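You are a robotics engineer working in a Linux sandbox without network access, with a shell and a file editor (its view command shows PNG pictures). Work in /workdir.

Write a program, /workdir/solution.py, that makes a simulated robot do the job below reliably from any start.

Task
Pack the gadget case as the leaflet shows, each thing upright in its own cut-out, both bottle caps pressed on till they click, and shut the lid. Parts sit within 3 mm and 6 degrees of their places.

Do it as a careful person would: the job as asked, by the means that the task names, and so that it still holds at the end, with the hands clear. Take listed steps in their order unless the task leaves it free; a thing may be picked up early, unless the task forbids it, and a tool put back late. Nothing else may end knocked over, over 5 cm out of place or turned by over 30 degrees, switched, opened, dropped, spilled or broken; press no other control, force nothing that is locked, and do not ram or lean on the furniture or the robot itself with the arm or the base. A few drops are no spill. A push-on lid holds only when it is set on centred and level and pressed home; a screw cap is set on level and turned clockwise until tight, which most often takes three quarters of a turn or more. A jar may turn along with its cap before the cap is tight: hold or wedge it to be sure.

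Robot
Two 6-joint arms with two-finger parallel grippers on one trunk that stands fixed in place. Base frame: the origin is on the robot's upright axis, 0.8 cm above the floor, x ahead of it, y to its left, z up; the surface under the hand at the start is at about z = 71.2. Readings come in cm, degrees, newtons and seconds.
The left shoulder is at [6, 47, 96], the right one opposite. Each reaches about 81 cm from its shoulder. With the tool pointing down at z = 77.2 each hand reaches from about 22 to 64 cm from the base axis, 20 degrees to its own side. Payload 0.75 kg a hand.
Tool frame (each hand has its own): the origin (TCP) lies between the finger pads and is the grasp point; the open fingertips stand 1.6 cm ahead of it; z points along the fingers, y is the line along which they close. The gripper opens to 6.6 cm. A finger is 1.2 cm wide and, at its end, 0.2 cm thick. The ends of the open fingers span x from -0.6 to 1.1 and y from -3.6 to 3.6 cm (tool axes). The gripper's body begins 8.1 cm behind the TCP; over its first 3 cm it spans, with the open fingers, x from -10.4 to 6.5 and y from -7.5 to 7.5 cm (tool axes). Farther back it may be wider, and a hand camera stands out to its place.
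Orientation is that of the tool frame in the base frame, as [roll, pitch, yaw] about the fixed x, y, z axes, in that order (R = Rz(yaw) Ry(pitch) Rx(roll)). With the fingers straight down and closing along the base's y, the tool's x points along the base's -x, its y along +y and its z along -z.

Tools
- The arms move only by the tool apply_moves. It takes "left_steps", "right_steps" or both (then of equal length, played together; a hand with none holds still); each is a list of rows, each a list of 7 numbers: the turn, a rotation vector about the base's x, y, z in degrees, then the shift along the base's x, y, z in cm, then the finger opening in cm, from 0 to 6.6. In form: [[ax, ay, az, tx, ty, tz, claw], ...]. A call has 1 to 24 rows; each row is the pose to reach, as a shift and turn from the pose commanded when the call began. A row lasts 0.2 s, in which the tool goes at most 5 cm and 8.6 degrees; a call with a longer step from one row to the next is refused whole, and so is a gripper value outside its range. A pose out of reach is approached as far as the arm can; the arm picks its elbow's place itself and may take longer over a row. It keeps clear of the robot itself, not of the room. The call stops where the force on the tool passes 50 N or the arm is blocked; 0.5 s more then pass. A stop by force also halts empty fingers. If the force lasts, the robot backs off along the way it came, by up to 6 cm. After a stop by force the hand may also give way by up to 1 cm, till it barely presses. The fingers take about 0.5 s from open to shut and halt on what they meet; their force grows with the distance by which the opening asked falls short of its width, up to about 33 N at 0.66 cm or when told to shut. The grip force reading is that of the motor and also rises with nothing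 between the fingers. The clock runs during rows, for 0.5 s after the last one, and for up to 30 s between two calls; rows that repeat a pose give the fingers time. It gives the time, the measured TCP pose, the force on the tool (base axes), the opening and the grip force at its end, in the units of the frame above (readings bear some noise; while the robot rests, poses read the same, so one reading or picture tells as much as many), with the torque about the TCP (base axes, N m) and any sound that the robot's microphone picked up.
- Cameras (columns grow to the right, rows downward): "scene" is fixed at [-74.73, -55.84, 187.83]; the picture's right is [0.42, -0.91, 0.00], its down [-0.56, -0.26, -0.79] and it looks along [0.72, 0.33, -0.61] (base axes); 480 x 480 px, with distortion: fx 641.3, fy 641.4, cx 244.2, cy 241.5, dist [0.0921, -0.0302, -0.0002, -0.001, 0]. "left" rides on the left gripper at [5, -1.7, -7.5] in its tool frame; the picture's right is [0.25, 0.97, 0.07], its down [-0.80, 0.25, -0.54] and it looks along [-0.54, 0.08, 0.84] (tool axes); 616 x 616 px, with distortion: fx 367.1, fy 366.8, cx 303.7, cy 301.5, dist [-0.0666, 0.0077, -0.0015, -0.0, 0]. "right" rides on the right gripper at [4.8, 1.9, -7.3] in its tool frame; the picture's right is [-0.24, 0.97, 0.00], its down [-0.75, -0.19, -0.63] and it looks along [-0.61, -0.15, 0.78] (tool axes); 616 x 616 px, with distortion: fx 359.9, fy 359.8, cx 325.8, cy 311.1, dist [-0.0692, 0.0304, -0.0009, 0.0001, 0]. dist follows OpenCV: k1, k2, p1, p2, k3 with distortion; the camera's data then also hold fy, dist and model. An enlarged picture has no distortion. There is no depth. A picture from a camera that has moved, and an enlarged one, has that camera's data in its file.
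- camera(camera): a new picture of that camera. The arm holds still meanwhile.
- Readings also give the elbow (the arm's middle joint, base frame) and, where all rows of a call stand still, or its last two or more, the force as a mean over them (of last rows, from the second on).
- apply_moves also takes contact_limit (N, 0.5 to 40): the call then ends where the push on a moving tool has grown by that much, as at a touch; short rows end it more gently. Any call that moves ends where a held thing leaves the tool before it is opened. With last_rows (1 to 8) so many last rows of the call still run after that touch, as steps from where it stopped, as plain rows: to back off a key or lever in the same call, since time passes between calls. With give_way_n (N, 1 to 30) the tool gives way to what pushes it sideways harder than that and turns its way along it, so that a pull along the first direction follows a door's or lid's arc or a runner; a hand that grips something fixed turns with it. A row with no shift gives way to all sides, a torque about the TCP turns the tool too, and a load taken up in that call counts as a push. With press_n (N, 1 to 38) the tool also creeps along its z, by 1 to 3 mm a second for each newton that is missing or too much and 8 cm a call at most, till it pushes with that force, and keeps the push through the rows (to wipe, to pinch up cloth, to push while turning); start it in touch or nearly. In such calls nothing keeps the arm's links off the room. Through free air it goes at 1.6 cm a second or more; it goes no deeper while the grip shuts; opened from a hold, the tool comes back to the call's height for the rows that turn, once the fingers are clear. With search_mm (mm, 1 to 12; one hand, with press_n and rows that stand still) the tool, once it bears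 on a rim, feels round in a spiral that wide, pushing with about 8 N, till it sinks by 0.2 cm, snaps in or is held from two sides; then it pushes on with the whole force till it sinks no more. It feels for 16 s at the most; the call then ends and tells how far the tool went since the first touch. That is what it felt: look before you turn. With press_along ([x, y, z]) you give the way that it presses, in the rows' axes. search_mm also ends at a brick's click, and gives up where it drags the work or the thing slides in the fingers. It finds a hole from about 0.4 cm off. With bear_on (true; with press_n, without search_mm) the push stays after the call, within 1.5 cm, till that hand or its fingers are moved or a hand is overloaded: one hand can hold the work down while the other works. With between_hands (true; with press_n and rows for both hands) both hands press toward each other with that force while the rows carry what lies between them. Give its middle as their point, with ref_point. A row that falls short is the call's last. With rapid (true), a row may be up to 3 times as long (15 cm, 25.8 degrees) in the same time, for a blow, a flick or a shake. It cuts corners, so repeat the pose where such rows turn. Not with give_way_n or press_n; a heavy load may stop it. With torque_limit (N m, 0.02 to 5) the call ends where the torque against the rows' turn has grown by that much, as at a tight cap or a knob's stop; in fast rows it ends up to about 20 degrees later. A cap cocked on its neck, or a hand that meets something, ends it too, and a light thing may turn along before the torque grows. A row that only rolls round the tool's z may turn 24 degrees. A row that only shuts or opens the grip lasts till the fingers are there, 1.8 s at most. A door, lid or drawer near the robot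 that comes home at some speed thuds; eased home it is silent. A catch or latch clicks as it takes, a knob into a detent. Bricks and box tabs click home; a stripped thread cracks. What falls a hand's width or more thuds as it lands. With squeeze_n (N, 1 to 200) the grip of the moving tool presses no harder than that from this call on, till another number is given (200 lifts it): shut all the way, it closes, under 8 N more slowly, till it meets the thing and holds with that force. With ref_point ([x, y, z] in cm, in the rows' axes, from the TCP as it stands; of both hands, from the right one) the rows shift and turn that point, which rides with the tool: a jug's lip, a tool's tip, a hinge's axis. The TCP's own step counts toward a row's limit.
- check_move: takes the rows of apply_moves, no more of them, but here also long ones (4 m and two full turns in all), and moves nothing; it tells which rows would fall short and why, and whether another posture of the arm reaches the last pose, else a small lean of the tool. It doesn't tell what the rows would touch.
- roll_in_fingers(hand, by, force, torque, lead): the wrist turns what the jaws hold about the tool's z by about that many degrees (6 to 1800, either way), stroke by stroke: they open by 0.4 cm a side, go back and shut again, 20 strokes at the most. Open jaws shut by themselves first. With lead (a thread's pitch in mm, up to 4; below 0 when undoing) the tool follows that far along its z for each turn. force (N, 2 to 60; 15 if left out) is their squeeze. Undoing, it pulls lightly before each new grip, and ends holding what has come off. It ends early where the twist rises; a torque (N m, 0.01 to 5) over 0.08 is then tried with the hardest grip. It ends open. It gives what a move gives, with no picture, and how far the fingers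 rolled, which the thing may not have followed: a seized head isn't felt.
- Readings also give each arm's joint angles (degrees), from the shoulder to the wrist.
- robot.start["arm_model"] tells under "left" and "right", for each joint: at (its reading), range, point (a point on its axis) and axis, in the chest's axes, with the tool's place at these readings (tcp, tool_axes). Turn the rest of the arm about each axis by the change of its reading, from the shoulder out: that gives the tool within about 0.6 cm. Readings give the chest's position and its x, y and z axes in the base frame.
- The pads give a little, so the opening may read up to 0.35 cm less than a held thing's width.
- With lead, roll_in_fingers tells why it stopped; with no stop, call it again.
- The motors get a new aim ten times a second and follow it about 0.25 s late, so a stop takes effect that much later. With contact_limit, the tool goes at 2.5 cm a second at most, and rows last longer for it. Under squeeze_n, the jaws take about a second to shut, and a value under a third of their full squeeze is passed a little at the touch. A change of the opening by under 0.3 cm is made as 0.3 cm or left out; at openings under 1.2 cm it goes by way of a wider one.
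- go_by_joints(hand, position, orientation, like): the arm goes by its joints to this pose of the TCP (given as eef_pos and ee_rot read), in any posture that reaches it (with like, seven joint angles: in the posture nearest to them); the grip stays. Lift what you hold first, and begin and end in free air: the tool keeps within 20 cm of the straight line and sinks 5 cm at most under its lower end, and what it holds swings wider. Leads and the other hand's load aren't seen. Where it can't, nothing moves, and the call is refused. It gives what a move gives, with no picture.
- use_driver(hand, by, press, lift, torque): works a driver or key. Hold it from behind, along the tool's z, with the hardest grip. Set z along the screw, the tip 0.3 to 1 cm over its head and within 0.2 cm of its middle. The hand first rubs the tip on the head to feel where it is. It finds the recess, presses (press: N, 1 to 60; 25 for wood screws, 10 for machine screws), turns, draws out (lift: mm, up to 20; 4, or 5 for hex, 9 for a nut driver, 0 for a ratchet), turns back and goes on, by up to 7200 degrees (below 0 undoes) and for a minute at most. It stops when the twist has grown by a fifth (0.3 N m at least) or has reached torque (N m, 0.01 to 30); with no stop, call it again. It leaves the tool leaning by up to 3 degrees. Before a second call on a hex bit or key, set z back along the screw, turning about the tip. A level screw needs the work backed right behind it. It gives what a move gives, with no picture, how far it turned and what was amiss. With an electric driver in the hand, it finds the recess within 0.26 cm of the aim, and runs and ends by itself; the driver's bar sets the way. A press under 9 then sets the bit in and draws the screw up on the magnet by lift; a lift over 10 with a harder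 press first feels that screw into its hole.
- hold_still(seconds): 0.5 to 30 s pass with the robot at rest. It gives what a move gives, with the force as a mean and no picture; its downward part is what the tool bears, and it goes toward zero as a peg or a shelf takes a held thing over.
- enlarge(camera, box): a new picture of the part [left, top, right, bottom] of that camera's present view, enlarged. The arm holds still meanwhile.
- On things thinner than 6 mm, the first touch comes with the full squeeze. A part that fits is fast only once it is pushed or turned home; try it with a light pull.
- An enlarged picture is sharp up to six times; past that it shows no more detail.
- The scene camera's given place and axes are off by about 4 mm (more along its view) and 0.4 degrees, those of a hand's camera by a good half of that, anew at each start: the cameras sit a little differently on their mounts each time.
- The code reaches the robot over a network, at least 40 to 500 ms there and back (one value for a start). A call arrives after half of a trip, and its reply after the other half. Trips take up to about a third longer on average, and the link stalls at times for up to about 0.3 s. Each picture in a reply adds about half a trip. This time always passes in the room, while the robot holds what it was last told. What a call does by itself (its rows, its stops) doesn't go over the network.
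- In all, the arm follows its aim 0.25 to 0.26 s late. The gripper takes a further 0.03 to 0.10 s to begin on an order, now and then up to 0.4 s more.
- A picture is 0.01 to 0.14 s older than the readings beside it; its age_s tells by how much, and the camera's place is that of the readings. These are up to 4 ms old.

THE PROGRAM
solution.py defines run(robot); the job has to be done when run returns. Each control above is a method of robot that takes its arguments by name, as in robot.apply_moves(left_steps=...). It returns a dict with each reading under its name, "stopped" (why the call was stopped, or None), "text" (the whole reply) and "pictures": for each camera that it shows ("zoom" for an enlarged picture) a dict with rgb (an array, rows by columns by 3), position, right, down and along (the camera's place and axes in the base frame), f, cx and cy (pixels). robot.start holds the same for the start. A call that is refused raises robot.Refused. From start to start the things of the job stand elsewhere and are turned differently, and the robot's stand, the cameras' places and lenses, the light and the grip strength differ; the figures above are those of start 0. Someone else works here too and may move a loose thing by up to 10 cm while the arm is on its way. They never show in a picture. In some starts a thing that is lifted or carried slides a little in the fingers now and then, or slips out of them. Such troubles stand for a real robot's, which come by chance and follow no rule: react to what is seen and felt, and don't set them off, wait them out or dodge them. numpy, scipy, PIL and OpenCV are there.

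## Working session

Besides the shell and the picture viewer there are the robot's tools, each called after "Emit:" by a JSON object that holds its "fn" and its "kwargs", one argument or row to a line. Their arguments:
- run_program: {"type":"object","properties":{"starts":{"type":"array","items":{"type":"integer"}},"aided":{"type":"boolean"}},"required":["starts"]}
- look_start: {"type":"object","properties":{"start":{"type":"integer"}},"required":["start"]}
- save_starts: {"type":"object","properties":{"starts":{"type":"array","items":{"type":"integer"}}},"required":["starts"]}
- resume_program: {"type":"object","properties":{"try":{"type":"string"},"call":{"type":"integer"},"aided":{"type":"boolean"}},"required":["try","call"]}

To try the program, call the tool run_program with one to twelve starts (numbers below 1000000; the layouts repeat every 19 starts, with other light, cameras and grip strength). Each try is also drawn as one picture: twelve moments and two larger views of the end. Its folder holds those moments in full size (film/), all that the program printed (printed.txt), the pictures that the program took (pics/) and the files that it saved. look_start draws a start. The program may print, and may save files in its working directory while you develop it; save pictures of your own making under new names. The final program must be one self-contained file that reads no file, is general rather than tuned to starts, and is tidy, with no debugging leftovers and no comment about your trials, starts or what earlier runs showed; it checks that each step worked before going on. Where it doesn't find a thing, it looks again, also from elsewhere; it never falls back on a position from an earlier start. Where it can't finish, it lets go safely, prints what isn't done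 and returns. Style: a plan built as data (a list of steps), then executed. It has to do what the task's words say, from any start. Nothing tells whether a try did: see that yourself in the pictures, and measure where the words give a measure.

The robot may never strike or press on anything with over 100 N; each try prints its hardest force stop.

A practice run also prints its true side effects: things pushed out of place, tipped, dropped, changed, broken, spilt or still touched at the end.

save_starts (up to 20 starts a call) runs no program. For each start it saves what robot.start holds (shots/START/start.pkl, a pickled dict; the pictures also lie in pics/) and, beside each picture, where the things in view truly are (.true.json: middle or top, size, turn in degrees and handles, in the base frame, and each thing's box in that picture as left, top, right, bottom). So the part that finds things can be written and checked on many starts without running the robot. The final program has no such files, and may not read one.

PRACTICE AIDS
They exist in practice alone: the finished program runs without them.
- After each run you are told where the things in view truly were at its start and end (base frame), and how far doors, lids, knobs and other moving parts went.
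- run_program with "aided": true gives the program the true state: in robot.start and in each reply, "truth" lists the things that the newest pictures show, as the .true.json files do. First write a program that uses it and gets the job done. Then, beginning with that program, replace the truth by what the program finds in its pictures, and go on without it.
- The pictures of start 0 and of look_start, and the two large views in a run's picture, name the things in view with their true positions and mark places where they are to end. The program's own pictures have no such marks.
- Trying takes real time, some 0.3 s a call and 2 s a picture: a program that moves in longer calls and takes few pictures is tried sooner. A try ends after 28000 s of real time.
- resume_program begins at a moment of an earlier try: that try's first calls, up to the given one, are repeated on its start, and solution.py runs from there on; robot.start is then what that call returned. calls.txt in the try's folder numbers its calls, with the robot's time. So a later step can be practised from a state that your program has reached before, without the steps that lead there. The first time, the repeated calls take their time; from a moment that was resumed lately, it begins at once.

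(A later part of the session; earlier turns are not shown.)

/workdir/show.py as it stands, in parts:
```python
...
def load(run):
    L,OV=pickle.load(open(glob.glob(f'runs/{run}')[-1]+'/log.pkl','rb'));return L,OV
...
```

Emit:
{"fn": "run_program", "kwargs": {
  "starts": [1,4,13],
  "aided": true
}}

```text
start 1: the program ran to its end; ended at 310 s after 105 calls; force stops 0; side effects: none; picture: runs/011_start1/film.png
truly, at the start (base frame, cm): gadget case middle [42.9, 2.0, 73.7], turned -87.0 degrees; foam insert middle [54.8, -27.8, 73.7], turned 95.0 degrees; mini battery bank middle [40.4, -19.5, 72.9], turned 93.0 degrees; folding charger middle [31.7, 26.9, 73.0], turned 42.0 degrees; fast charger middle [36.6, 44.1, 73.0], turned 26.0 degrees; travel mouse middle [48.2, 41.8, 73.1], turned -9.0 degrees; cologne bottle middle [47.9, 33.2, 74.9], turned 33.0 degrees; lip balm middle [44.0, -34.1, 74.9], turned -120.0 degrees; travel adaptor middle [42.3, -28.9, 74.3], turned -24.0 degrees; body mist bottle middle [38.8, 34.8, 74.7], turned 131.0 degrees; earbud case middle [49.7, 27.2, 72.9], turned 144.0 degrees; card reader middle [34.4, -25.4, 72.7], turned -137.0 degrees; cable reel middle [31.8, 34.8, 72.8], turned -119.0 degrees; mint tin middle [38.4, 28.1, 72.7], turned 140.0 degrees; cologne cap middle [35.7, -35.7, 72.6], turned 78.0 degrees; mist cap middle [40.4, -38.1, 72.6], turned 98.0 degrees
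truly, at the end (base frame, cm): gadget case middle [42.9, 2.0, 73.7], turned -87.0 degrees; foam insert middle [54.8, -27.8, 73.7], turned 95.0 degrees; mini battery bank middle [38.4, 10.4, 73.1], turned -87.0 degrees; folding charger middle [31.7, 26.9, 73.0], turned 42.0 degrees; travel mouse middle [48.2, 41.8, 73.1], turned -9.0 degrees; cologne bottle middle [47.9, 33.2, 74.9], turned 33.0 degrees; lip balm middle [44.0, -34.1, 74.9], turned -120.0 degrees; travel adaptor middle [42.3, -28.9, 74.3], turned -24.0 degrees; mini flashlight middle [27.4, 43.7, 75.0], turned -156.0 degrees; earbud case middle [49.7, 27.2, 72.9], turned 144.0 degrees; card reader middle [34.4, -25.4, 72.7], turned -137.0 degrees; mint tin middle [38.4, 28.1, 72.7], turned 140.0 degrees; cologne cap middle [35.7, -35.7, 72.6], turned 78.0 degrees; mist cap middle [40.4, -38.1, 72.6], turned 98.0 degrees; gadget case lid middle [57.6, 2.8, 84.6], turned to 105.0 degrees (shut 0.0, open 105.0); beige goods tray middle [39.8, 34.5, 71.9], turned -87.0 degrees
truly, parts that move: gadget case lid turns from 0 (shut) to 105 (open) degrees: 105 at the start, 105 to 105 on the way, 105 at the end
105 no arm can take the battery bank to its place | 105 no arm can take the battery bank to its place | 105 no arm can take the battery bank to its place | 105 no arm can take the battery bank to its place
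calls 106 pics 32 real 266 cpu 53

start 4: the program ran to its end; ended at 251 s after 104 calls; force stops 0; side effects: gadget case is still touched; picture: runs/011_start4/film.png
truly, at the start (base frame, cm): gadget case middle [47.3, 3.5, 73.7], turned -90.0 degrees; foam insert middle [51.7, -28.4, 73.6], turned 86.0 degrees; mini battery bank middle [37.7, -17.5, 72.8], turned 4.0 degrees; folding charger middle [39.8, 24.3, 72.9], turned -44.0 degrees; fast charger middle [48.3, 44.6, 72.9], turned 28.0 degrees; travel mouse middle [55.1, 41.7, 73.0], turned 143.0 degrees; cologne bottle middle [55.9, 32.4, 74.9], turned 95.0 degrees; lip balm middle [43.9, -32.3, 74.9], turned 98.0 degrees; travel adaptor middle [41.1, -24.2, 74.2], turned 102.0 degrees; mini flashlight middle [41.1, 44.3, 75.0], turned -32.0 degrees; body mist bottle middle [48.9, 36.5, 74.7], turned 40.0 degrees; earbud case middle [54.4, 24.7, 72.8], turned -140.0 degrees; card reader middle [35.3, -25.4, 72.6], turned -79.0 degrees; cable reel middle [38.0, 36.0, 72.8], turned -118.0 degrees; mint tin middle [45.7, 27.1, 72.6], turned -176.0 degrees; cologne cap middle [33.7, -40.0, 72.5], turned 159.0 degrees
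truly, at the end (base frame, cm): gadget case middle [47.3, 3.3, 73.7], turned -90.0 degrees; foam insert middle [51.7, -28.4, 73.6], turned 86.0 degrees; mini battery bank middle [42.3, 1.6, 74.2], turned -14.0 degrees; folding charger middle [39.8, 24.3, 72.9], turned -44.0 degrees; fast charger middle [48.3, 44.6, 72.9], turned 28.0 degrees; cologne bottle middle [55.9, 32.4, 74.9], turned 95.0 degrees; lip balm middle [43.9, -32.3, 74.9], turned 98.0 degrees; travel adaptor middle [41.1, -24.2, 74.2], turned 102.0 degrees; mini flashlight middle [41.1, 44.3, 75.0], turned -32.0 degrees; body mist bottle middle [48.9, 36.5, 74.7], turned 40.0 degrees; earbud case middle [54.4, 24.7, 72.8], turned -140.0 degrees; card reader middle [35.3, -25.4, 72.6], turned -79.0 degrees; cable reel middle [38.0, 36.0, 72.8], turned -118.0 degrees; mint tin middle [45.7, 27.1, 72.6], turned -176.0 degrees; cologne cap middle [33.7, -40.0, 72.5], turned 159.0 degrees; mist cap middle [32.6, -31.5, 72.5], turned -32.0 degrees
87 the left arm stopped: stopped in row 7 (left hand): the held thing left the tool; the commanded pose is now the measured one | 104 the fingers did not close on the battery bank | 104 no arm can take the battery bank to its place | 104 no arm can take the battery bank to its place
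calls 105 pics 34 real 232 cpu 52

start 13: the program ran to its end; ended at 954 s after 451 calls; force stops 0; side effects: pack insert is still touched; picture: runs/011_start13/film.png
truly, at the start (base frame, cm): gadget case middle [47.1, 0.0, 73.8], turned -94.0 degrees; foam insert middle [50.3, -32.3, 73.7], turned 83.0 degrees; mini battery bank middle [34.7, -21.1, 72.9], turned 89.0 degrees; folding charger middle [39.2, 21.6, 73.0], turned 84.0 degrees; fast charger middle [46.0, 38.4, 73.0], turned 105.0 degrees; travel mouse middle [57.8, 36.8, 73.1], turned -141.0 degrees; cologne bottle middle [55.3, 31.4, 75.0], turned -50.0 degrees; lip balm middle [39.9, -33.2, 75.0], turned 169.0 degrees; travel adaptor middle [40.0, 39.9, 74.3], turned -108.0 degrees; mini flashlight middle [41.6, -27.5, 75.1], turned -50.0 degrees; body mist bottle middle [46.9, 32.4, 74.8], turned 11.0 degrees; earbud case middle [57.0, 19.2, 72.9], turned 39.0 degrees; card reader middle [33.0, -29.2, 72.7], turned 49.0 degrees; cable reel middle [38.7, 28.6, 72.9], turned 178.0 degrees; mint tin middle [46.2, 23.5, 72.7], turned 104.0 degrees; cologne cap middle [32.4, -38.2, 72.6], turned -1.0 degrees
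truly, at the end (base frame, cm): gadget case middle [46.3, -0.6, 73.8], turned -94.0 degrees; foam insert middle [50.1, -32.2, 80.2], turned 172.0 degrees; mini battery bank middle [42.7, 8.5, 73.1], turned -94.0 degrees; folding charger middle [42.3, 2.5, 73.2], turned -93.0 degrees; fast charger middle [42.0, -2.7, 73.2], turned -92.0 degrees; travel mouse middle [41.7, -8.6, 73.3], turned -94.0 degrees; cologne bottle middle [52.1, 8.9, 75.1], turned -157.0 degrees; lip balm middle [51.9, 4.1, 75.2], turned 81.0 degrees; travel adaptor middle [51.6, -0.6, 74.5], turned 86.0 degrees; mini flashlight middle [51.1, -5.6, 75.3], turned -140.0 degrees; body mist bottle middle [50.8, -10.7, 75.0], turned 86.0 degrees; earbud case middle [57.0, 19.2, 72.9], turned 39.0 degrees; card reader middle [33.0, -29.2, 72.7], turned 49.0 degrees; cable reel middle [38.7, 28.6, 72.9], turned 178.0 degrees; mint tin middle [46.2, 23.5, 72.7], turned 104.0 degrees; cologne cap middle [52.1, 8.9, 78.2], turned -81.0 degrees
132 the mouse stays 0.9 cm too high | 140 the mouse stays 0.9 cm too high | 158 the folding charger is not where it was | 333 the lip balm stays 0.9 cm too high | 437 the fingers did not close on the insert | 447 the fingers did not close on the insert | 451 the insert is not where it was | 451 the insert is not where it was
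calls 452 pics 123 real 877 cpu 75
```

```bash
cd /workdir && cat > n.sh <<'E'
#!/bin/sh
# n.sh 011_4 from to [grep]
awk -F'[][]' -v a=$2 -v b=$3 '$2>=a && $2<=b' runs/$(echo $1|sed s/_/_start/)/notes.txt | grep -E "${4:-.}" | sed -E 's/ +/ /g; s/\[ /[/g; s/ \]/]/g; s/-0\.([] ])/0\1/g; s/([0-9])\.([] ])/\1\2/g; s/([^0-9])0\./\1./g; s/ fit v[0-9]+//; s/ miss//'
E
chmod +x n.sh; ./n.sh 011_4 64 104; ./n.sh 011_1 98 105
```

```text
[64] glide r [-.07 -.05 .01] [-.1 -.1 .1] F [2 0 4] w 5.5
[65] battery bank m.83 s34 [-.01 .02 0] [0 -.1 -.1]
[66] glide r [.04 -.04 -.01] [-.1 0 .2] F [-5 -3 3] w 5.5
[67] grip .0 -> 4.1 23.5
[67] PUT battery bank case [-4.92 -1.81 1.58] 75 depth .0
[68] glide r [.04 -.01 -.29] [-.1 0 0] F [-1 0 -5] w 4.1
[69] swing r [.04 -.08 -.08] [-.1 -.1 .2] F [-7 -11 0] w 4.1
[70] battery bank m.88 s29 [-.02 0 .08] [.1 -.4 0]
[70] case m.66 s61 [-.01 0 -.02] [-.2 -.1 -.1]
[71] glide r [-.02 -.07 -.01] [0 .1 -.1] F [-8 -11 2] w 4.1
[72] battery bank m.91 s29 [-.01 0 .07] [-.3 -.4 -.1]
[72] case m.78 s49 [.02 .01 0] [-.3 -.1 -.2]
[73] glide r [.01 .11 .06] [.2 .1 0] F [-9 -11 2] w 4.1 push 1
[74] grip 4.9 -> 4.9 .1
[75] glide r [.01 .04 .08] [-.2 .1 .2] F [0 1 -4] w 4.9
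[76] case m.69 s95 [-.02 0 .01] [-.2 0 .2]
[76] battery bank m.80 s33 [.03 .17 -.06] [.1 .1 -.2]
[76] PICK battery bank left [41.97 1.93 73.3] w 4.19 tool z [0 -.01 -1] x [-.27 -.96 .01]
[77] swing r [0 -.03 -.01] [0 -.2 0] F [8 5 2] w 4.9
[78] swing r [.06 .08 .07] [-.1 -.3 0] F [4 2 2] w 4.9
[79] swing l [.12 .15 .02] [-.1 0 -.3] F [-6 4 -2] w 5.5
[80] swing l [.11 -.02 .07] [.2 -.2 -.1] F [-7 9 1] w 5.5
[81] battery bank m.85 s35 [.04 -.08 -.01] [0 .1 .1]
[82] glide l [-.01 .09 -.06] [.1 .1 .2] F [0 -1 2] w 5.5
[83] battery bank m.86 s34 [-.01 0 0] [0 0 0]
[84] glide l [-.12 .21 -.29] [.5 .4 .2] F [-6 9 2] w 5.5
[85] grip .0 -> 4.1 23.6
[85] PUT battery bank case [-4.19 8.85 .4] 0 depth 1.18
[86] REPLY stopped in row 7 (left hand): the held thing left the tool; the commanded pose is now the measured one []
[87] TROUBLE the left arm stopped: stopped in row 7 (left hand): the held thing left the tool; the commanded pose is now the measured one
[87] PUT battery bank case [-4.19 8.85 .4] 0 depth 1.18
[88] swing l [.03 .01 -.05] [.1 -.2 0] F [8 -7 -1] w .0
[89] battery bank m.68 s21 [-.51 .02 -.66] [-1.8 -.5 0]
[89] case m.43 s61 [-.05 -.01 -.02] [0 .1 .1]
[90] glide l [.01 -.11 0] [-.1 -.1 0] F [-5 5 2] w .0
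[91] battery bank m.63 s19 [-.69 .03 .53] [-.3 1.1 .1]
[91] case m.55 s37 [-.02 0 -.04] [0 .2 -.1]
[92] settle l [.02 -.01 .01] [0 0 0] F [-3 3 2] w .0
[93] glide l [-.08 .17 -.1] [.1 .2 -.2] F [0 -1 2] w .0 push 3
[94] grip .8 -> .8 .0
[95] glide l [.07 -.08 .04] [.1 .2 .3] F [-1 0 -4] w .8
[96] case m.51 s56 [-.01 -.02 .01] [0 .1 0]
[96] battery bank m.75 s28 [-.81 -.26 -.29] [-.1 .1 0]
[96] PICK battery bank left [41.86 12.1 71.89] w 4.19 tool z [0 0 -1] x [-1 .01 0]
[97] swing l [.03 -.06 -.04] [.2 -.2 -.1] F [7 -7 -2] w 5.45
[98] battery bank m.81 s26 [-.06 .01 -.14] [0 0 .1]
[99] glide l [.03 -.08 .09] [.1 -.2 -.2] F [0 -2 2] w 5.45
[100] battery bank m.89 s10 [-.31 -.13 -.23] [-.1 .1 0]
[101] settle l [-.03 .09 -.14] [-.1 .1 .3] F [1 -1 1] w 5.45
[102] glide l [0 .06 .31] [.1 .2 .2] F [-3 2 7] w 5.38
[103] grip .0 -> .0 19.1
[104] grip 5.49 -> 3.88 .1
[104] TROUBLE the fingers did not close on the battery bank
[104] TROUBLE no arm can take the battery bank to its place
[104] TROUBLE no arm can take the battery bank to its place
[98] battery bank m.83 s29 [-.02 -.03 0] [-.2 -.1 0]
[98] case m.76 s47 [.03 .02 -.01] [-.1 0 0]
[99] settle l [.12 .2 -.07] [.4 -.3 .2] F [1 0 0] w 4.0
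[100] settle l [-.16 .04 -.18] [.1 .4 -.1] F [0 0 1] w 4.0
[101] settle l [-.01 -.11 0] [-.2 .1 .1] F [0 -2 -1] w 4.0
[102] glide l [-.11 .08 .06] [-.1 .1 .1] F [-6 6 5] w 4.0 push 3
[103] grip 4.8 -> 4.78 .2
[104] glide l [-.02 .15 -.04] [.1 .2 0] F [0 -1 -5] w 4.78
[105] case m.71 s91 [-.01 -.01 -.02] [.1 .3 .1]
[105] battery bank m.82 s27 [-.21 -.1 -.68] [0 .1 -.1]
[105] TROUBLE no arm can take the battery bank to its place
[105] TROUBLE no arm can take the battery bank to its place
[105] TROUBLE no arm can take the battery bank to its place
[105] TROUBLE no arm can take the battery bank to its place
```

```bash
cd /workdir && rm -f tmp/*.png; python show.py 011_1 98 105 011_13 128 156-158 434-435 451 s=420 c=3; ./n.sh 011_13 125 158 | cut -c1-100
```

```text
[125] swing r [-.04 .04 -.04] [.1 -.1 -.2] F [9 10 -3] w 4.9
[126] mouse m.78 s23 [.03 0 -.07] [1.6 -1.2 .4]
[126] case m.69 s65 [-.06 -.04 .01] [.2 .2 .1]
[127] glide r [-.03 .06 .01] [0 -.2 .2] F [-8 -6 2] w 4.9
[128] mouse m.80 s23 [.03 0 -.03] [1.5 0 .1]
[128] case m.47 s53 [.4 -.04 -.11] [.3 0 -1]
[129] settle r [.16 -.04 -.02] [0 .2 0] F [-7 -7 2] w 4.9
[130] settle r [-.06 -.01 -.01] [0 .1 0] F [-5 -5 2] w 4.9
[131] glide r [-.1 .07 1.03] [0 0 .4] F [-2 -3 18] w 4.9 push 3
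[132] glide r [-.09 0 -.18] [-.1 0 .1] F [1 1 -4] w 4.9
[132] TROUBLE the mouse stays .9 cm too high
[132] PUT mouse case [-4.19 -8.37 .4] 0 depth 1.18
[133] glide r [-.05 -.06 -.06] [.1 0 -.1] F [0 1 -4] w 4.9
[134] swing r [-.02 -.01 .01] [.1 -.1 0] F [-7 -7 0] w 4.9
[135] mouse m.79 s23 [.02 0 -.03] [1.5 -.1 .3]
[135] case m.70 s61 [-.41 .06 0] [.1 .2 1]
[136] glide r [.05 0 .03] [.2 -.2 -.3] F [1 1 2] w 4.9
[137] mouse m.80 s23 [.03 0 -.03] [1.5 -.1 .1]
[137] case m.42 s53 [.42 -.02 -.04] [.4 -.6 -.4]
[138] settle r [.02 .1 -.08] [.1 -.1 -.1] F [1 0 2] w 4.9
[139] glide r [-.13 .1 1] [-.2 .2 .1] F [-10 -9 16] w 4.9 push 3
[140] glide r [.01 -.03 -.12] [-.3 -.2 .4] F [6 7 -4] w 4.9
[140] TROUBLE the mouse stays .9 cm too high
[140] PUT mouse case [-4.19 -8.37 .4] 0 depth 1.18
[141] glide r [-.02 0 -.15] [-.1 .1 0] F [0 -1 -5] w 4.9
[142] swing r [.06 .05 -.01] [-.1 -.4 0] F [6 7 -2] w 4.9
[143] mouse m.79 s23 [.03 0 -.02] [1.5 -.3 .3]
[143] case m.70 s61 [-.37 .04 .02] [.1 .2 .4]
[144] glide r [-.2 -.05 -.02] [-.1 .2 -.1] F [-2 -1 2] w 4.9
[145] mouse m.78 s23 [.05 0 -.05] [1.6 -.7 0]
[145] case m.54 s48 [.03 .03 .03] [.2 0 0]
[146] settle r [.07 -.04 -.09] [-.1 -.1 .1] F [0 1 2] w 4.9
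[147] glide r [.04 .03 .08] [.2 0 .1] F [-6 -4 4] w 4.9 push 3
[148] grip 5.7 -> 5.7 .1
[149] glide r [.02 0 -.01] [-.1 0 .1] F [1 2 -3] w 5.7
[150] case m.59 s95 [-.02 -.01 0] [.1 .2 0]
[150] mouse m.72 s21 [.05 .05 -.07] [0 -.1 .5]
[150] STEP folding charger
[150] PICK folding charger left [39.38 21.79 72.07] w 3.58 tool z [-.09 .01 -1] x [.99 -.12 -.09]
[151] swing r [0 .04 .03] [.1 -.4 -.1] F [6 5 1] w 5.7
[152] swing r [.05 .06 .05] [-.1 -.2 0] F [4 2 2] w 5.7
[153] swing l [0 -.02 -.09] [-.1 .3 .2] F [-5 2 -3] w 4.9
[154] swing l [-.09 .04 -.1] [.2 .4 .2] F [-6 3 0] w 4.9
[155] swing l [-.01 .06 .02] [0 .1 .1] F [-3 2 1] w 4.9
[156] folding charger m.87 s27 [.06 -.11 -.19] [0 0 .3]
[157] glide l [-.02 .04 .03] [.1 .3 -.2] F [1 0 2] w 4.9
[158] folding charger m.19 s27 [-.46 -.53 .16] [.2 -.2 1.7]
[158] TROUBLE the folding charger is not where it was
```

View /workdir/tmp/a.png

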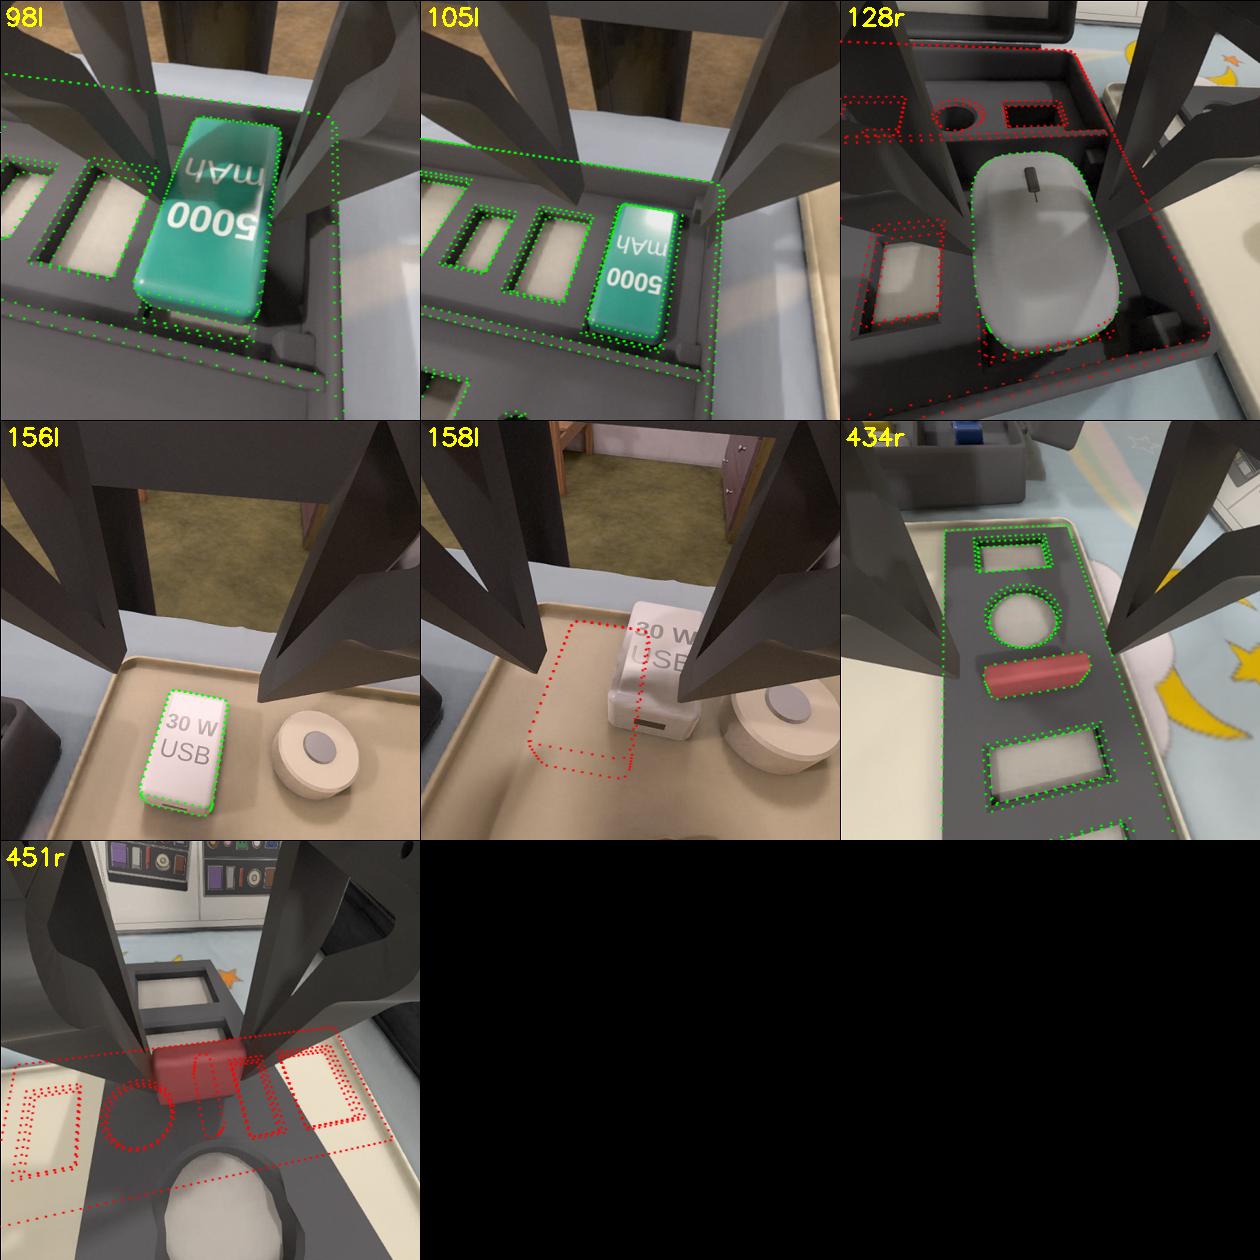

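```bash
cd /workdir && ./n.sh 011_13 326 334 | cut -c1-100;  ./n.sh 011_13 352 372 | cut -c1-100; ./n.sh 011_13 420 451 | grep -v swing| cut -c1-100; grep -h -B0 'grip 0.0' runs/011_start13/notes.txt | awk '{printf "%s %s; ",$5,$6}'; grep PICK runs/011_start13/notes.txt | sed -E 's/.*PICK (....).* w ([0-9.]+).*/\1 \2/' | tr '\n' ';'
```

```text
[326] swing r [-.03 -.06 -.06] [.1 .1 0] F [-7 -3 -1] w 1.75
[327] swing r [.11 .06 .08] [.4 -.3 0] F [-8 -10 0] w 1.75
[328] lip balm m.91 s14 [-.07 -.09 .13] [1.4 -.1 -.1]
[328] case m.58 s32 [-.11 .19 -.12] [.1 -.1 -.8]
[329] glide r [-.05 .07 -.04] [.2 .1 0] F [-9 -12 1] w 1.75
[330] lip balm m.90 s14 [-.07 -.09 .14] [1.8 0 -.1]
[330] case m.61 s36 [.15 -.21 -.03] [-.1 -.1 1.1]
[331] settle r [.01 .07 .08] [0 .1 0] F [-10 -12 2] w 1.75
[332] glide r [.39 .38 .96] [.9 -.9 .1] F [-1 -2 4] w 1.79 push 3
[333] glide r [-.41 -.65 -2.2] [-1.4 1 -.1] F [4 4 -11] w 1.79
[333] TROUBLE the lip balm stays .9 cm too high
[333] PUT lip balm case [-6.05 2.33 3] -15 depth .0
[334] glide r [.04 -.02 -.16] [.1 -.1 -.2] F [0 0 -4] w 1.75
[352] grip .0 -> 1.75 32.9
[352] PUT lip balm case [5.21 5.08 .4] -75 depth 2.37
[353] glide l [.04 -.03 -.13] [.1 -.1 0] F [0 0 -4] w 1.75
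[354] swing l [-.06 -.05 -.01] [.1 0 .2] F [-8 6 0] w 1.75
[355] lip balm m.94 s14 [.04 0 .09] [.9 -1 .2]
[355] case m.55 s35 [-.09 .21 -.04] [0 -.1 0]
[356] glide l [-.14 -.04 -.1] [-.1 .1 -.2] F [-4 4 2] w 1.75
[357] lip balm m.90 s14 [.04 0 .08] [.8 -.8 .3]
[357] case m.61 s20 [.02 -.04 -.07] [-.1 0 .1]
[358] settle l [-.17 .12 -.26] [.1 .4 .2] F [-7 5 1] w 1.75
[359] settle l [.31 -.1 -.01] [-.2 -.6 .2] F [6 -5 1] w 1.75
[360] settle l [-.21 .13 -.06] [.3 .4 -.4] F [-11 9 1] w 1.75
[361] settle l [.13 -.12 -.07] [-.3 -.3 .1] F [1 -1 0] w 1.75
[362] settle l [-.17 .15 -.05] [.3 .4 0] F [-12 9 0] w 1.75
[363] glide l [.04 -.07 .15] [-.1 -.1 .1] F [6 -6 7] w 1.75 push 3
[364] grip 2.55 -> 2.55 .1
[365] glide l [.08 -.01 .16] [0 -.1 .1] F [-2 1 -4] w 2.55
[366] case m.52 s27 [.01 .01 -.09] [0 -.2 .1]
[366] lip balm m.95 s13 [.01 -.02 -.04] [-.1 0 0]
[366] STEP blue cap
[366] PICK blue cap right [35.31 -34.49 72.13] w 1.89 tool z [-.07 .05 -1] x [.85 -.52 -.09]
[367] swing l [.12 -.07 .08] [-.2 -.3 .1] F [9 -4 2] w 2.55
[368] swing l [.12 .04 .11] [.2 -.4 .3] F [4 -1 3] w 2.55
[369] swing r [.01 .01 .02] [.1 -.1 -.4] F [1 -1 3] w 3.15
[370] swing r [.03 -.06 .02] [-.1 0 -.3] F [2 0 4] w 3.15
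[371] blue cap m.74 s10 [-.04 -.13 -.3] [0 0 -.1]
[372] glide r [-.19 -.04 -.03] [-.1 .2 -.1] F [0 1 2] w 3.15
[420] gold cap m.84 s7 [.02 .03 -.04] [.1 .2 0]
[420] case m.62 s24 [-.02 0 -.04] [0 0 -.1]
[421] glide l [-.03 -.02 .12] [-.1 0 .3] F [-2 1 5] w 2.05 push 3
[422] glide l [.01 -.06 .12] [0 0 .1] F [-3 2 6] w 2.05 push 10
[423] glide l [-.02 -.02 .09] [0 0 0] F [-2 1 14] w 2.05 push 20
[424] glide l [.01 -.01 .08] [.1 -.2 -.1] F [4 -4 22] w 2.05 push 30
[425] glide l [.06 -.07 .02] [-.1 -.2 -.1] F [-5 4 3] w 2.05 push 1
[426] REPLY None ['heard: snap']
[426] grip 2.85 -> 2.85 .1
[427] glide l [.06 -.04 .07] [-.2 -.1 0] F [-1 1 -4] w 2.85
[428] case m.57 s28 [.04 -.04 .04] [0 -.1 .1]
[428] gold cap m.74 s9 [-.05 .04 -.02] [0 0 1.2]
[428] STEP insert
[428] PICK insert right [50.56 -32.08 72.11] w 4.98 tool z [-.01 -.08 -1] x [-.13 -.99 .09]
[432] insert m.76 s113 [-.02 -.17 -.12] [-.1 0 0]
[433] glide r [-.08 .11 .04] [-.1 0 .1] F [2 1 2] w 6.27
[434] insert m.70 s105 [.02 .01 .01] [0 .2 0]
[435] glide r [-.06 0 .02] [-.3 .2 .2] F [0 0 3] w 6.27
[436] grip .0 -> 3.46 28.6
[437] grip 6.28 -> 6.27 .1
[437] TROUBLE the fingers did not close on the insert
[437] PICK insert right [50.57 -32.24 72] w 4.98 tool z [-.02 -.17 -.99] x [.12 .98 -.17]
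[438] glide r [-.07 .04 -.05] [.2 .1 .1] F [0 0 -4] w 6.27
[442] insert m.85 s98 [-.07 -.02 -.08] [.3 -.1 -.1]
[443] glide r [-.04 -.13 .03] [-.3 .1 .2] F [1 -1 2] w 6.27
[444] insert m.79 s96 [-.02 -.03 -.02] [0 -.1 -.1]
[445] glide r [-.07 -.05 -.03] [-.1 .1 0] F [-7 -3 3] w 6.27
[446] grip .0 -> 3.5 27.6
[447] grip 6.28 -> 6.31 .0
[447] TROUBLE the fingers did not close on the insert
[447] PICK insert right [50.47 -32.29 71.91] w 1.0 tool z [-.08 .01 -1] x [-.99 .13 .08]
[448] glide r [-.16 -.05 -.19] [-.1 .1 -.3] F [0 0 -5] w 3.38
[451] insert m.10 s103 [.82 -1.22 .12] [.2 0 -.1]
[451] TROUBLE the insert is not where it was
[451] TROUBLE the insert is not where it was
4.1 32.8;  ; 4.1 32.6;  ; 4.9 33.0;  ; 4.9 32.8;  ; 3.5 33.1;  ; 4.07 32.9;  ; 2.09 32.9;  ; 3.5 33.3;  ; 3.08 33.1;  ; 3.08 32.9;  ; 2.81 32.8;  ; 2.55 33.2;  ; 1.75 33.3;  ; 1.75 32.9;  ; 1.79 33.0;  ; 2.05 33.3;  ; 2.05 33.4;  ; 3.46 28.6;  ; 3.5 27.6; batt 4.18;batt 4.18;mous 5.18;mous 5.18;fold 3.58;fold 3.58;fast 4.18;mist 2.19;mist 3.58;adap 3.19;adap 3.19;colo 2.99;flas 2.69;lip  1.89;lip  1.89;blue 1.89;gold 2.19;gold 2.19;inse 4.98;inse 4.98;inse 1.0;
```

```bash
cd /workdir && ./n.sh 011_13 379 392 | grep -v swing| cut -c1-100; python - <<'E'
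from show import *
L,OV=load('011_start13')
for n in range(378,440):
    r=L[n][2]
    if L[n][0]=='camera': print(n,[(t['name'][:11],t['centre'][:2],t['foot_top_z']) for t in r['truth'] if 'cologne' in t['name'] or 'mist' in t['name']])
print([t for t in L[428][2]['truth'] if 'cap' in t['name']][:1]);print(L[426][2]['text'][:100],L[426][2].keys())
E
rm -f tmp/*.png; python show.py 011_13 380-392 416-428 s=300 c=4 z=cap
```

```text
[379] blue cap m.85 s5 [.06 .03 0] [0 -.8 .2]
[379] case m.59 s30 [-.02 -.19 -.03] [0 -.1 -.2]
[380] glide r [0 .03 .01] [-.2 -.2 0] F [11 8 -3] w 1.79
[381] blue cap m.76 s5 [.08 .02 .01] [.1 -.2 0]
[381] case m.64 s27 [-.04 .02 .05] [-.1 0 0]
[382] glide r [.16 .11 .14] [.4 -.3 -.2] F [0 0 2] w 1.79 push 3
[383] glide r [.03 .02 -.02] [.2 -.1 -.1] F [2 2 9] w 1.79 push 10
[384] glide r [.03 .02 -.03] [.1 -.1 -.1] F [-5 -4 12] w 1.79 push 20
[385] glide r [.01 .03 -.05] [.1 0 0] F [-4 -4 17] w 1.79 push 30
[386] glide r [-.04 -.06 -.1] [-.3 0 .1] F [4 2 -1] w 1.79 push 1
[387] grip 2.59 -> 2.58 .1
[388] glide r [-.01 -.03 -.11] [.1 -.1 0] F [0 0 -4] w 2.58
[389] case m.55 s32 [.02 -.01 .08] [.1 .1 0]
[389] blue cap m.83 s9 [-.08 -.07 .03] [0 0 .2]
[389] STEP gold cap
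[389] PICK gold cap right [32.69 -37.99 72.13] w 2.19 tool z [-.08 .04 -1] x [.87 -.49 -.09]
[392] gold cap m.74 s12 [-.06 -.15 -.3] [0 0 -1.3]
379 [('cologne bot', [52.1, 9.0], [71.9, 78.4]), ('body mist b', [50.8, -10.7], [71.9, 78.1]), ('cologne cap', [32.4, -38.2], [71.7, 73.4])]
381 [('cologne bot', [52.1, 9.0], [71.9, 78.4]), ('body mist b', [50.8, -10.7], [71.9, 78.1]), ('cologne cap', [32.4, -38.2], [71.7, 73.4])]
389 [('cologne bot', [52.1, 9.0], [71.9, 78.4]), ('body mist b', [50.8, -10.7], [71.9, 78.1]), ('cologne cap', [32.4, -38.2], [71.7, 73.4])]
392 [('cologne bot', [52.1, 9.0], [71.9, 78.4]), ('body mist b', [50.8, -10.7], [71.9, 78.1]), ('cologne cap', [32.4, -38.2], [71.7, 73.4])]
394 [('cologne bot', [52.1, 9.0], [71.9, 78.4]), ('body mist b', [50.8, -10.7], [71.9, 78.1]), ('cologne cap', [32.4, -38.2], [71.7, 73.4])]
400 [('cologne bot', [52.1, 9.0], [71.9, 78.4]), ('body mist b', [50.8, -10.7], [71.9, 78.1]), ('cologne cap', [41.6, -2.6], [80.6, 82.3])]
402 [('cologne bot', [52.1, 9.0], [71.9, 78.4]), ('body mist b', [50.8, -10.7], [71.9, 78.1]), ('cologne cap', [41.6, -2.5], [75.3, 77.0])]
406 [('cologne bot', [52.1, 9.0], [71.9, 78.4]), ('body mist b', [50.8, -10.7], [71.9, 78.1]), ('cologne cap', [41.4, -2.4], [74.5, 76.2])]
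411 [('cologne bot', [52.1, 9.0], [71.9, 78.4]), ('body mist b', [50.8, -10.7], [71.9, 78.1]), ('cologne cap', [41.4, -2.4], [74.5, 76.2])]
413 [('cologne bot', [52.1, 9.0], [71.9, 78.4]), ('body mist b', [50.8, -10.7], [71.9, 78.1]), ('cologne cap', [41.4, -2.4], [74.5, 76.2])]
418 [('cologne bot', [52.1, 9.0], [71.9, 78.4]), ('body mist b', [50.8, -10.7], [71.9, 78.1]), ('cologne cap', [52.2, 8.8], [80.6, 82.3])]
420 [('cologne bot', [52.1, 9.0], [71.9, 78.4]), ('body mist b', [50.8, -10.7], [71.9, 78.1]), ('cologne cap', [52.1, 8.9], [79.2, 80.9])]
428 [('cologne bot', [52.1, 8.9], [71.9, 78.4]), ('body mist b', [50.8, -10.7], [71.9, 78.1]), ('cologne cap', [52.1, 8.9], [77.3, 79.0])]
432 [('cologne bot', [52.1, 8.9], [71.9, 78.4]), ('body mist b', [50.8, -10.7], [71.9, 78.1]), ('cologne cap', [52.1, 8.9], [77.3, 79.0])]
434 [('cologne bot', [52.1, 8.9], [71.9, 78.4]), ('body mist b', [50.8, -10.7], [71.9, 78.1]), ('cologne cap', [52.1, 8.9], [77.3, 79.0])]
[{'name': 'cologne cap', 'centre': [52.1, 8.9, 78.2], 'size': [2.2, 2.2, 1.7], 'yaw': -81.0, 'tilt': 0, 'foot_top_z': [77.3, 79.0]}]
t: 900.0
left_eef_pos: [52.47, 9.19, 79.54]
left_ee_rot: [-176.8, 9.1, 149.0]
left_wrist_force: [-4. dict_keys(['stopped', 'text', 't', 'left_eef_pos', 'left_ee_rot', 'left_wrist_force', 'left_mean force', 'left_torque', 'left_grip_width', 'left_grasp_force', 'left_joint angles', 'left_elbow', 'right_eef_pos', 'right_ee_rot', 'right_wrist_force', 'right_mean force', 'right_torque', 'right_grip_width', 'right_grasp_force', 'right_joint angles', 'right_elbow', "left joints allow a turn about the tool's z of", 'chest position', 'chest axes', 'heard', 'truth', 'pictures'])
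```

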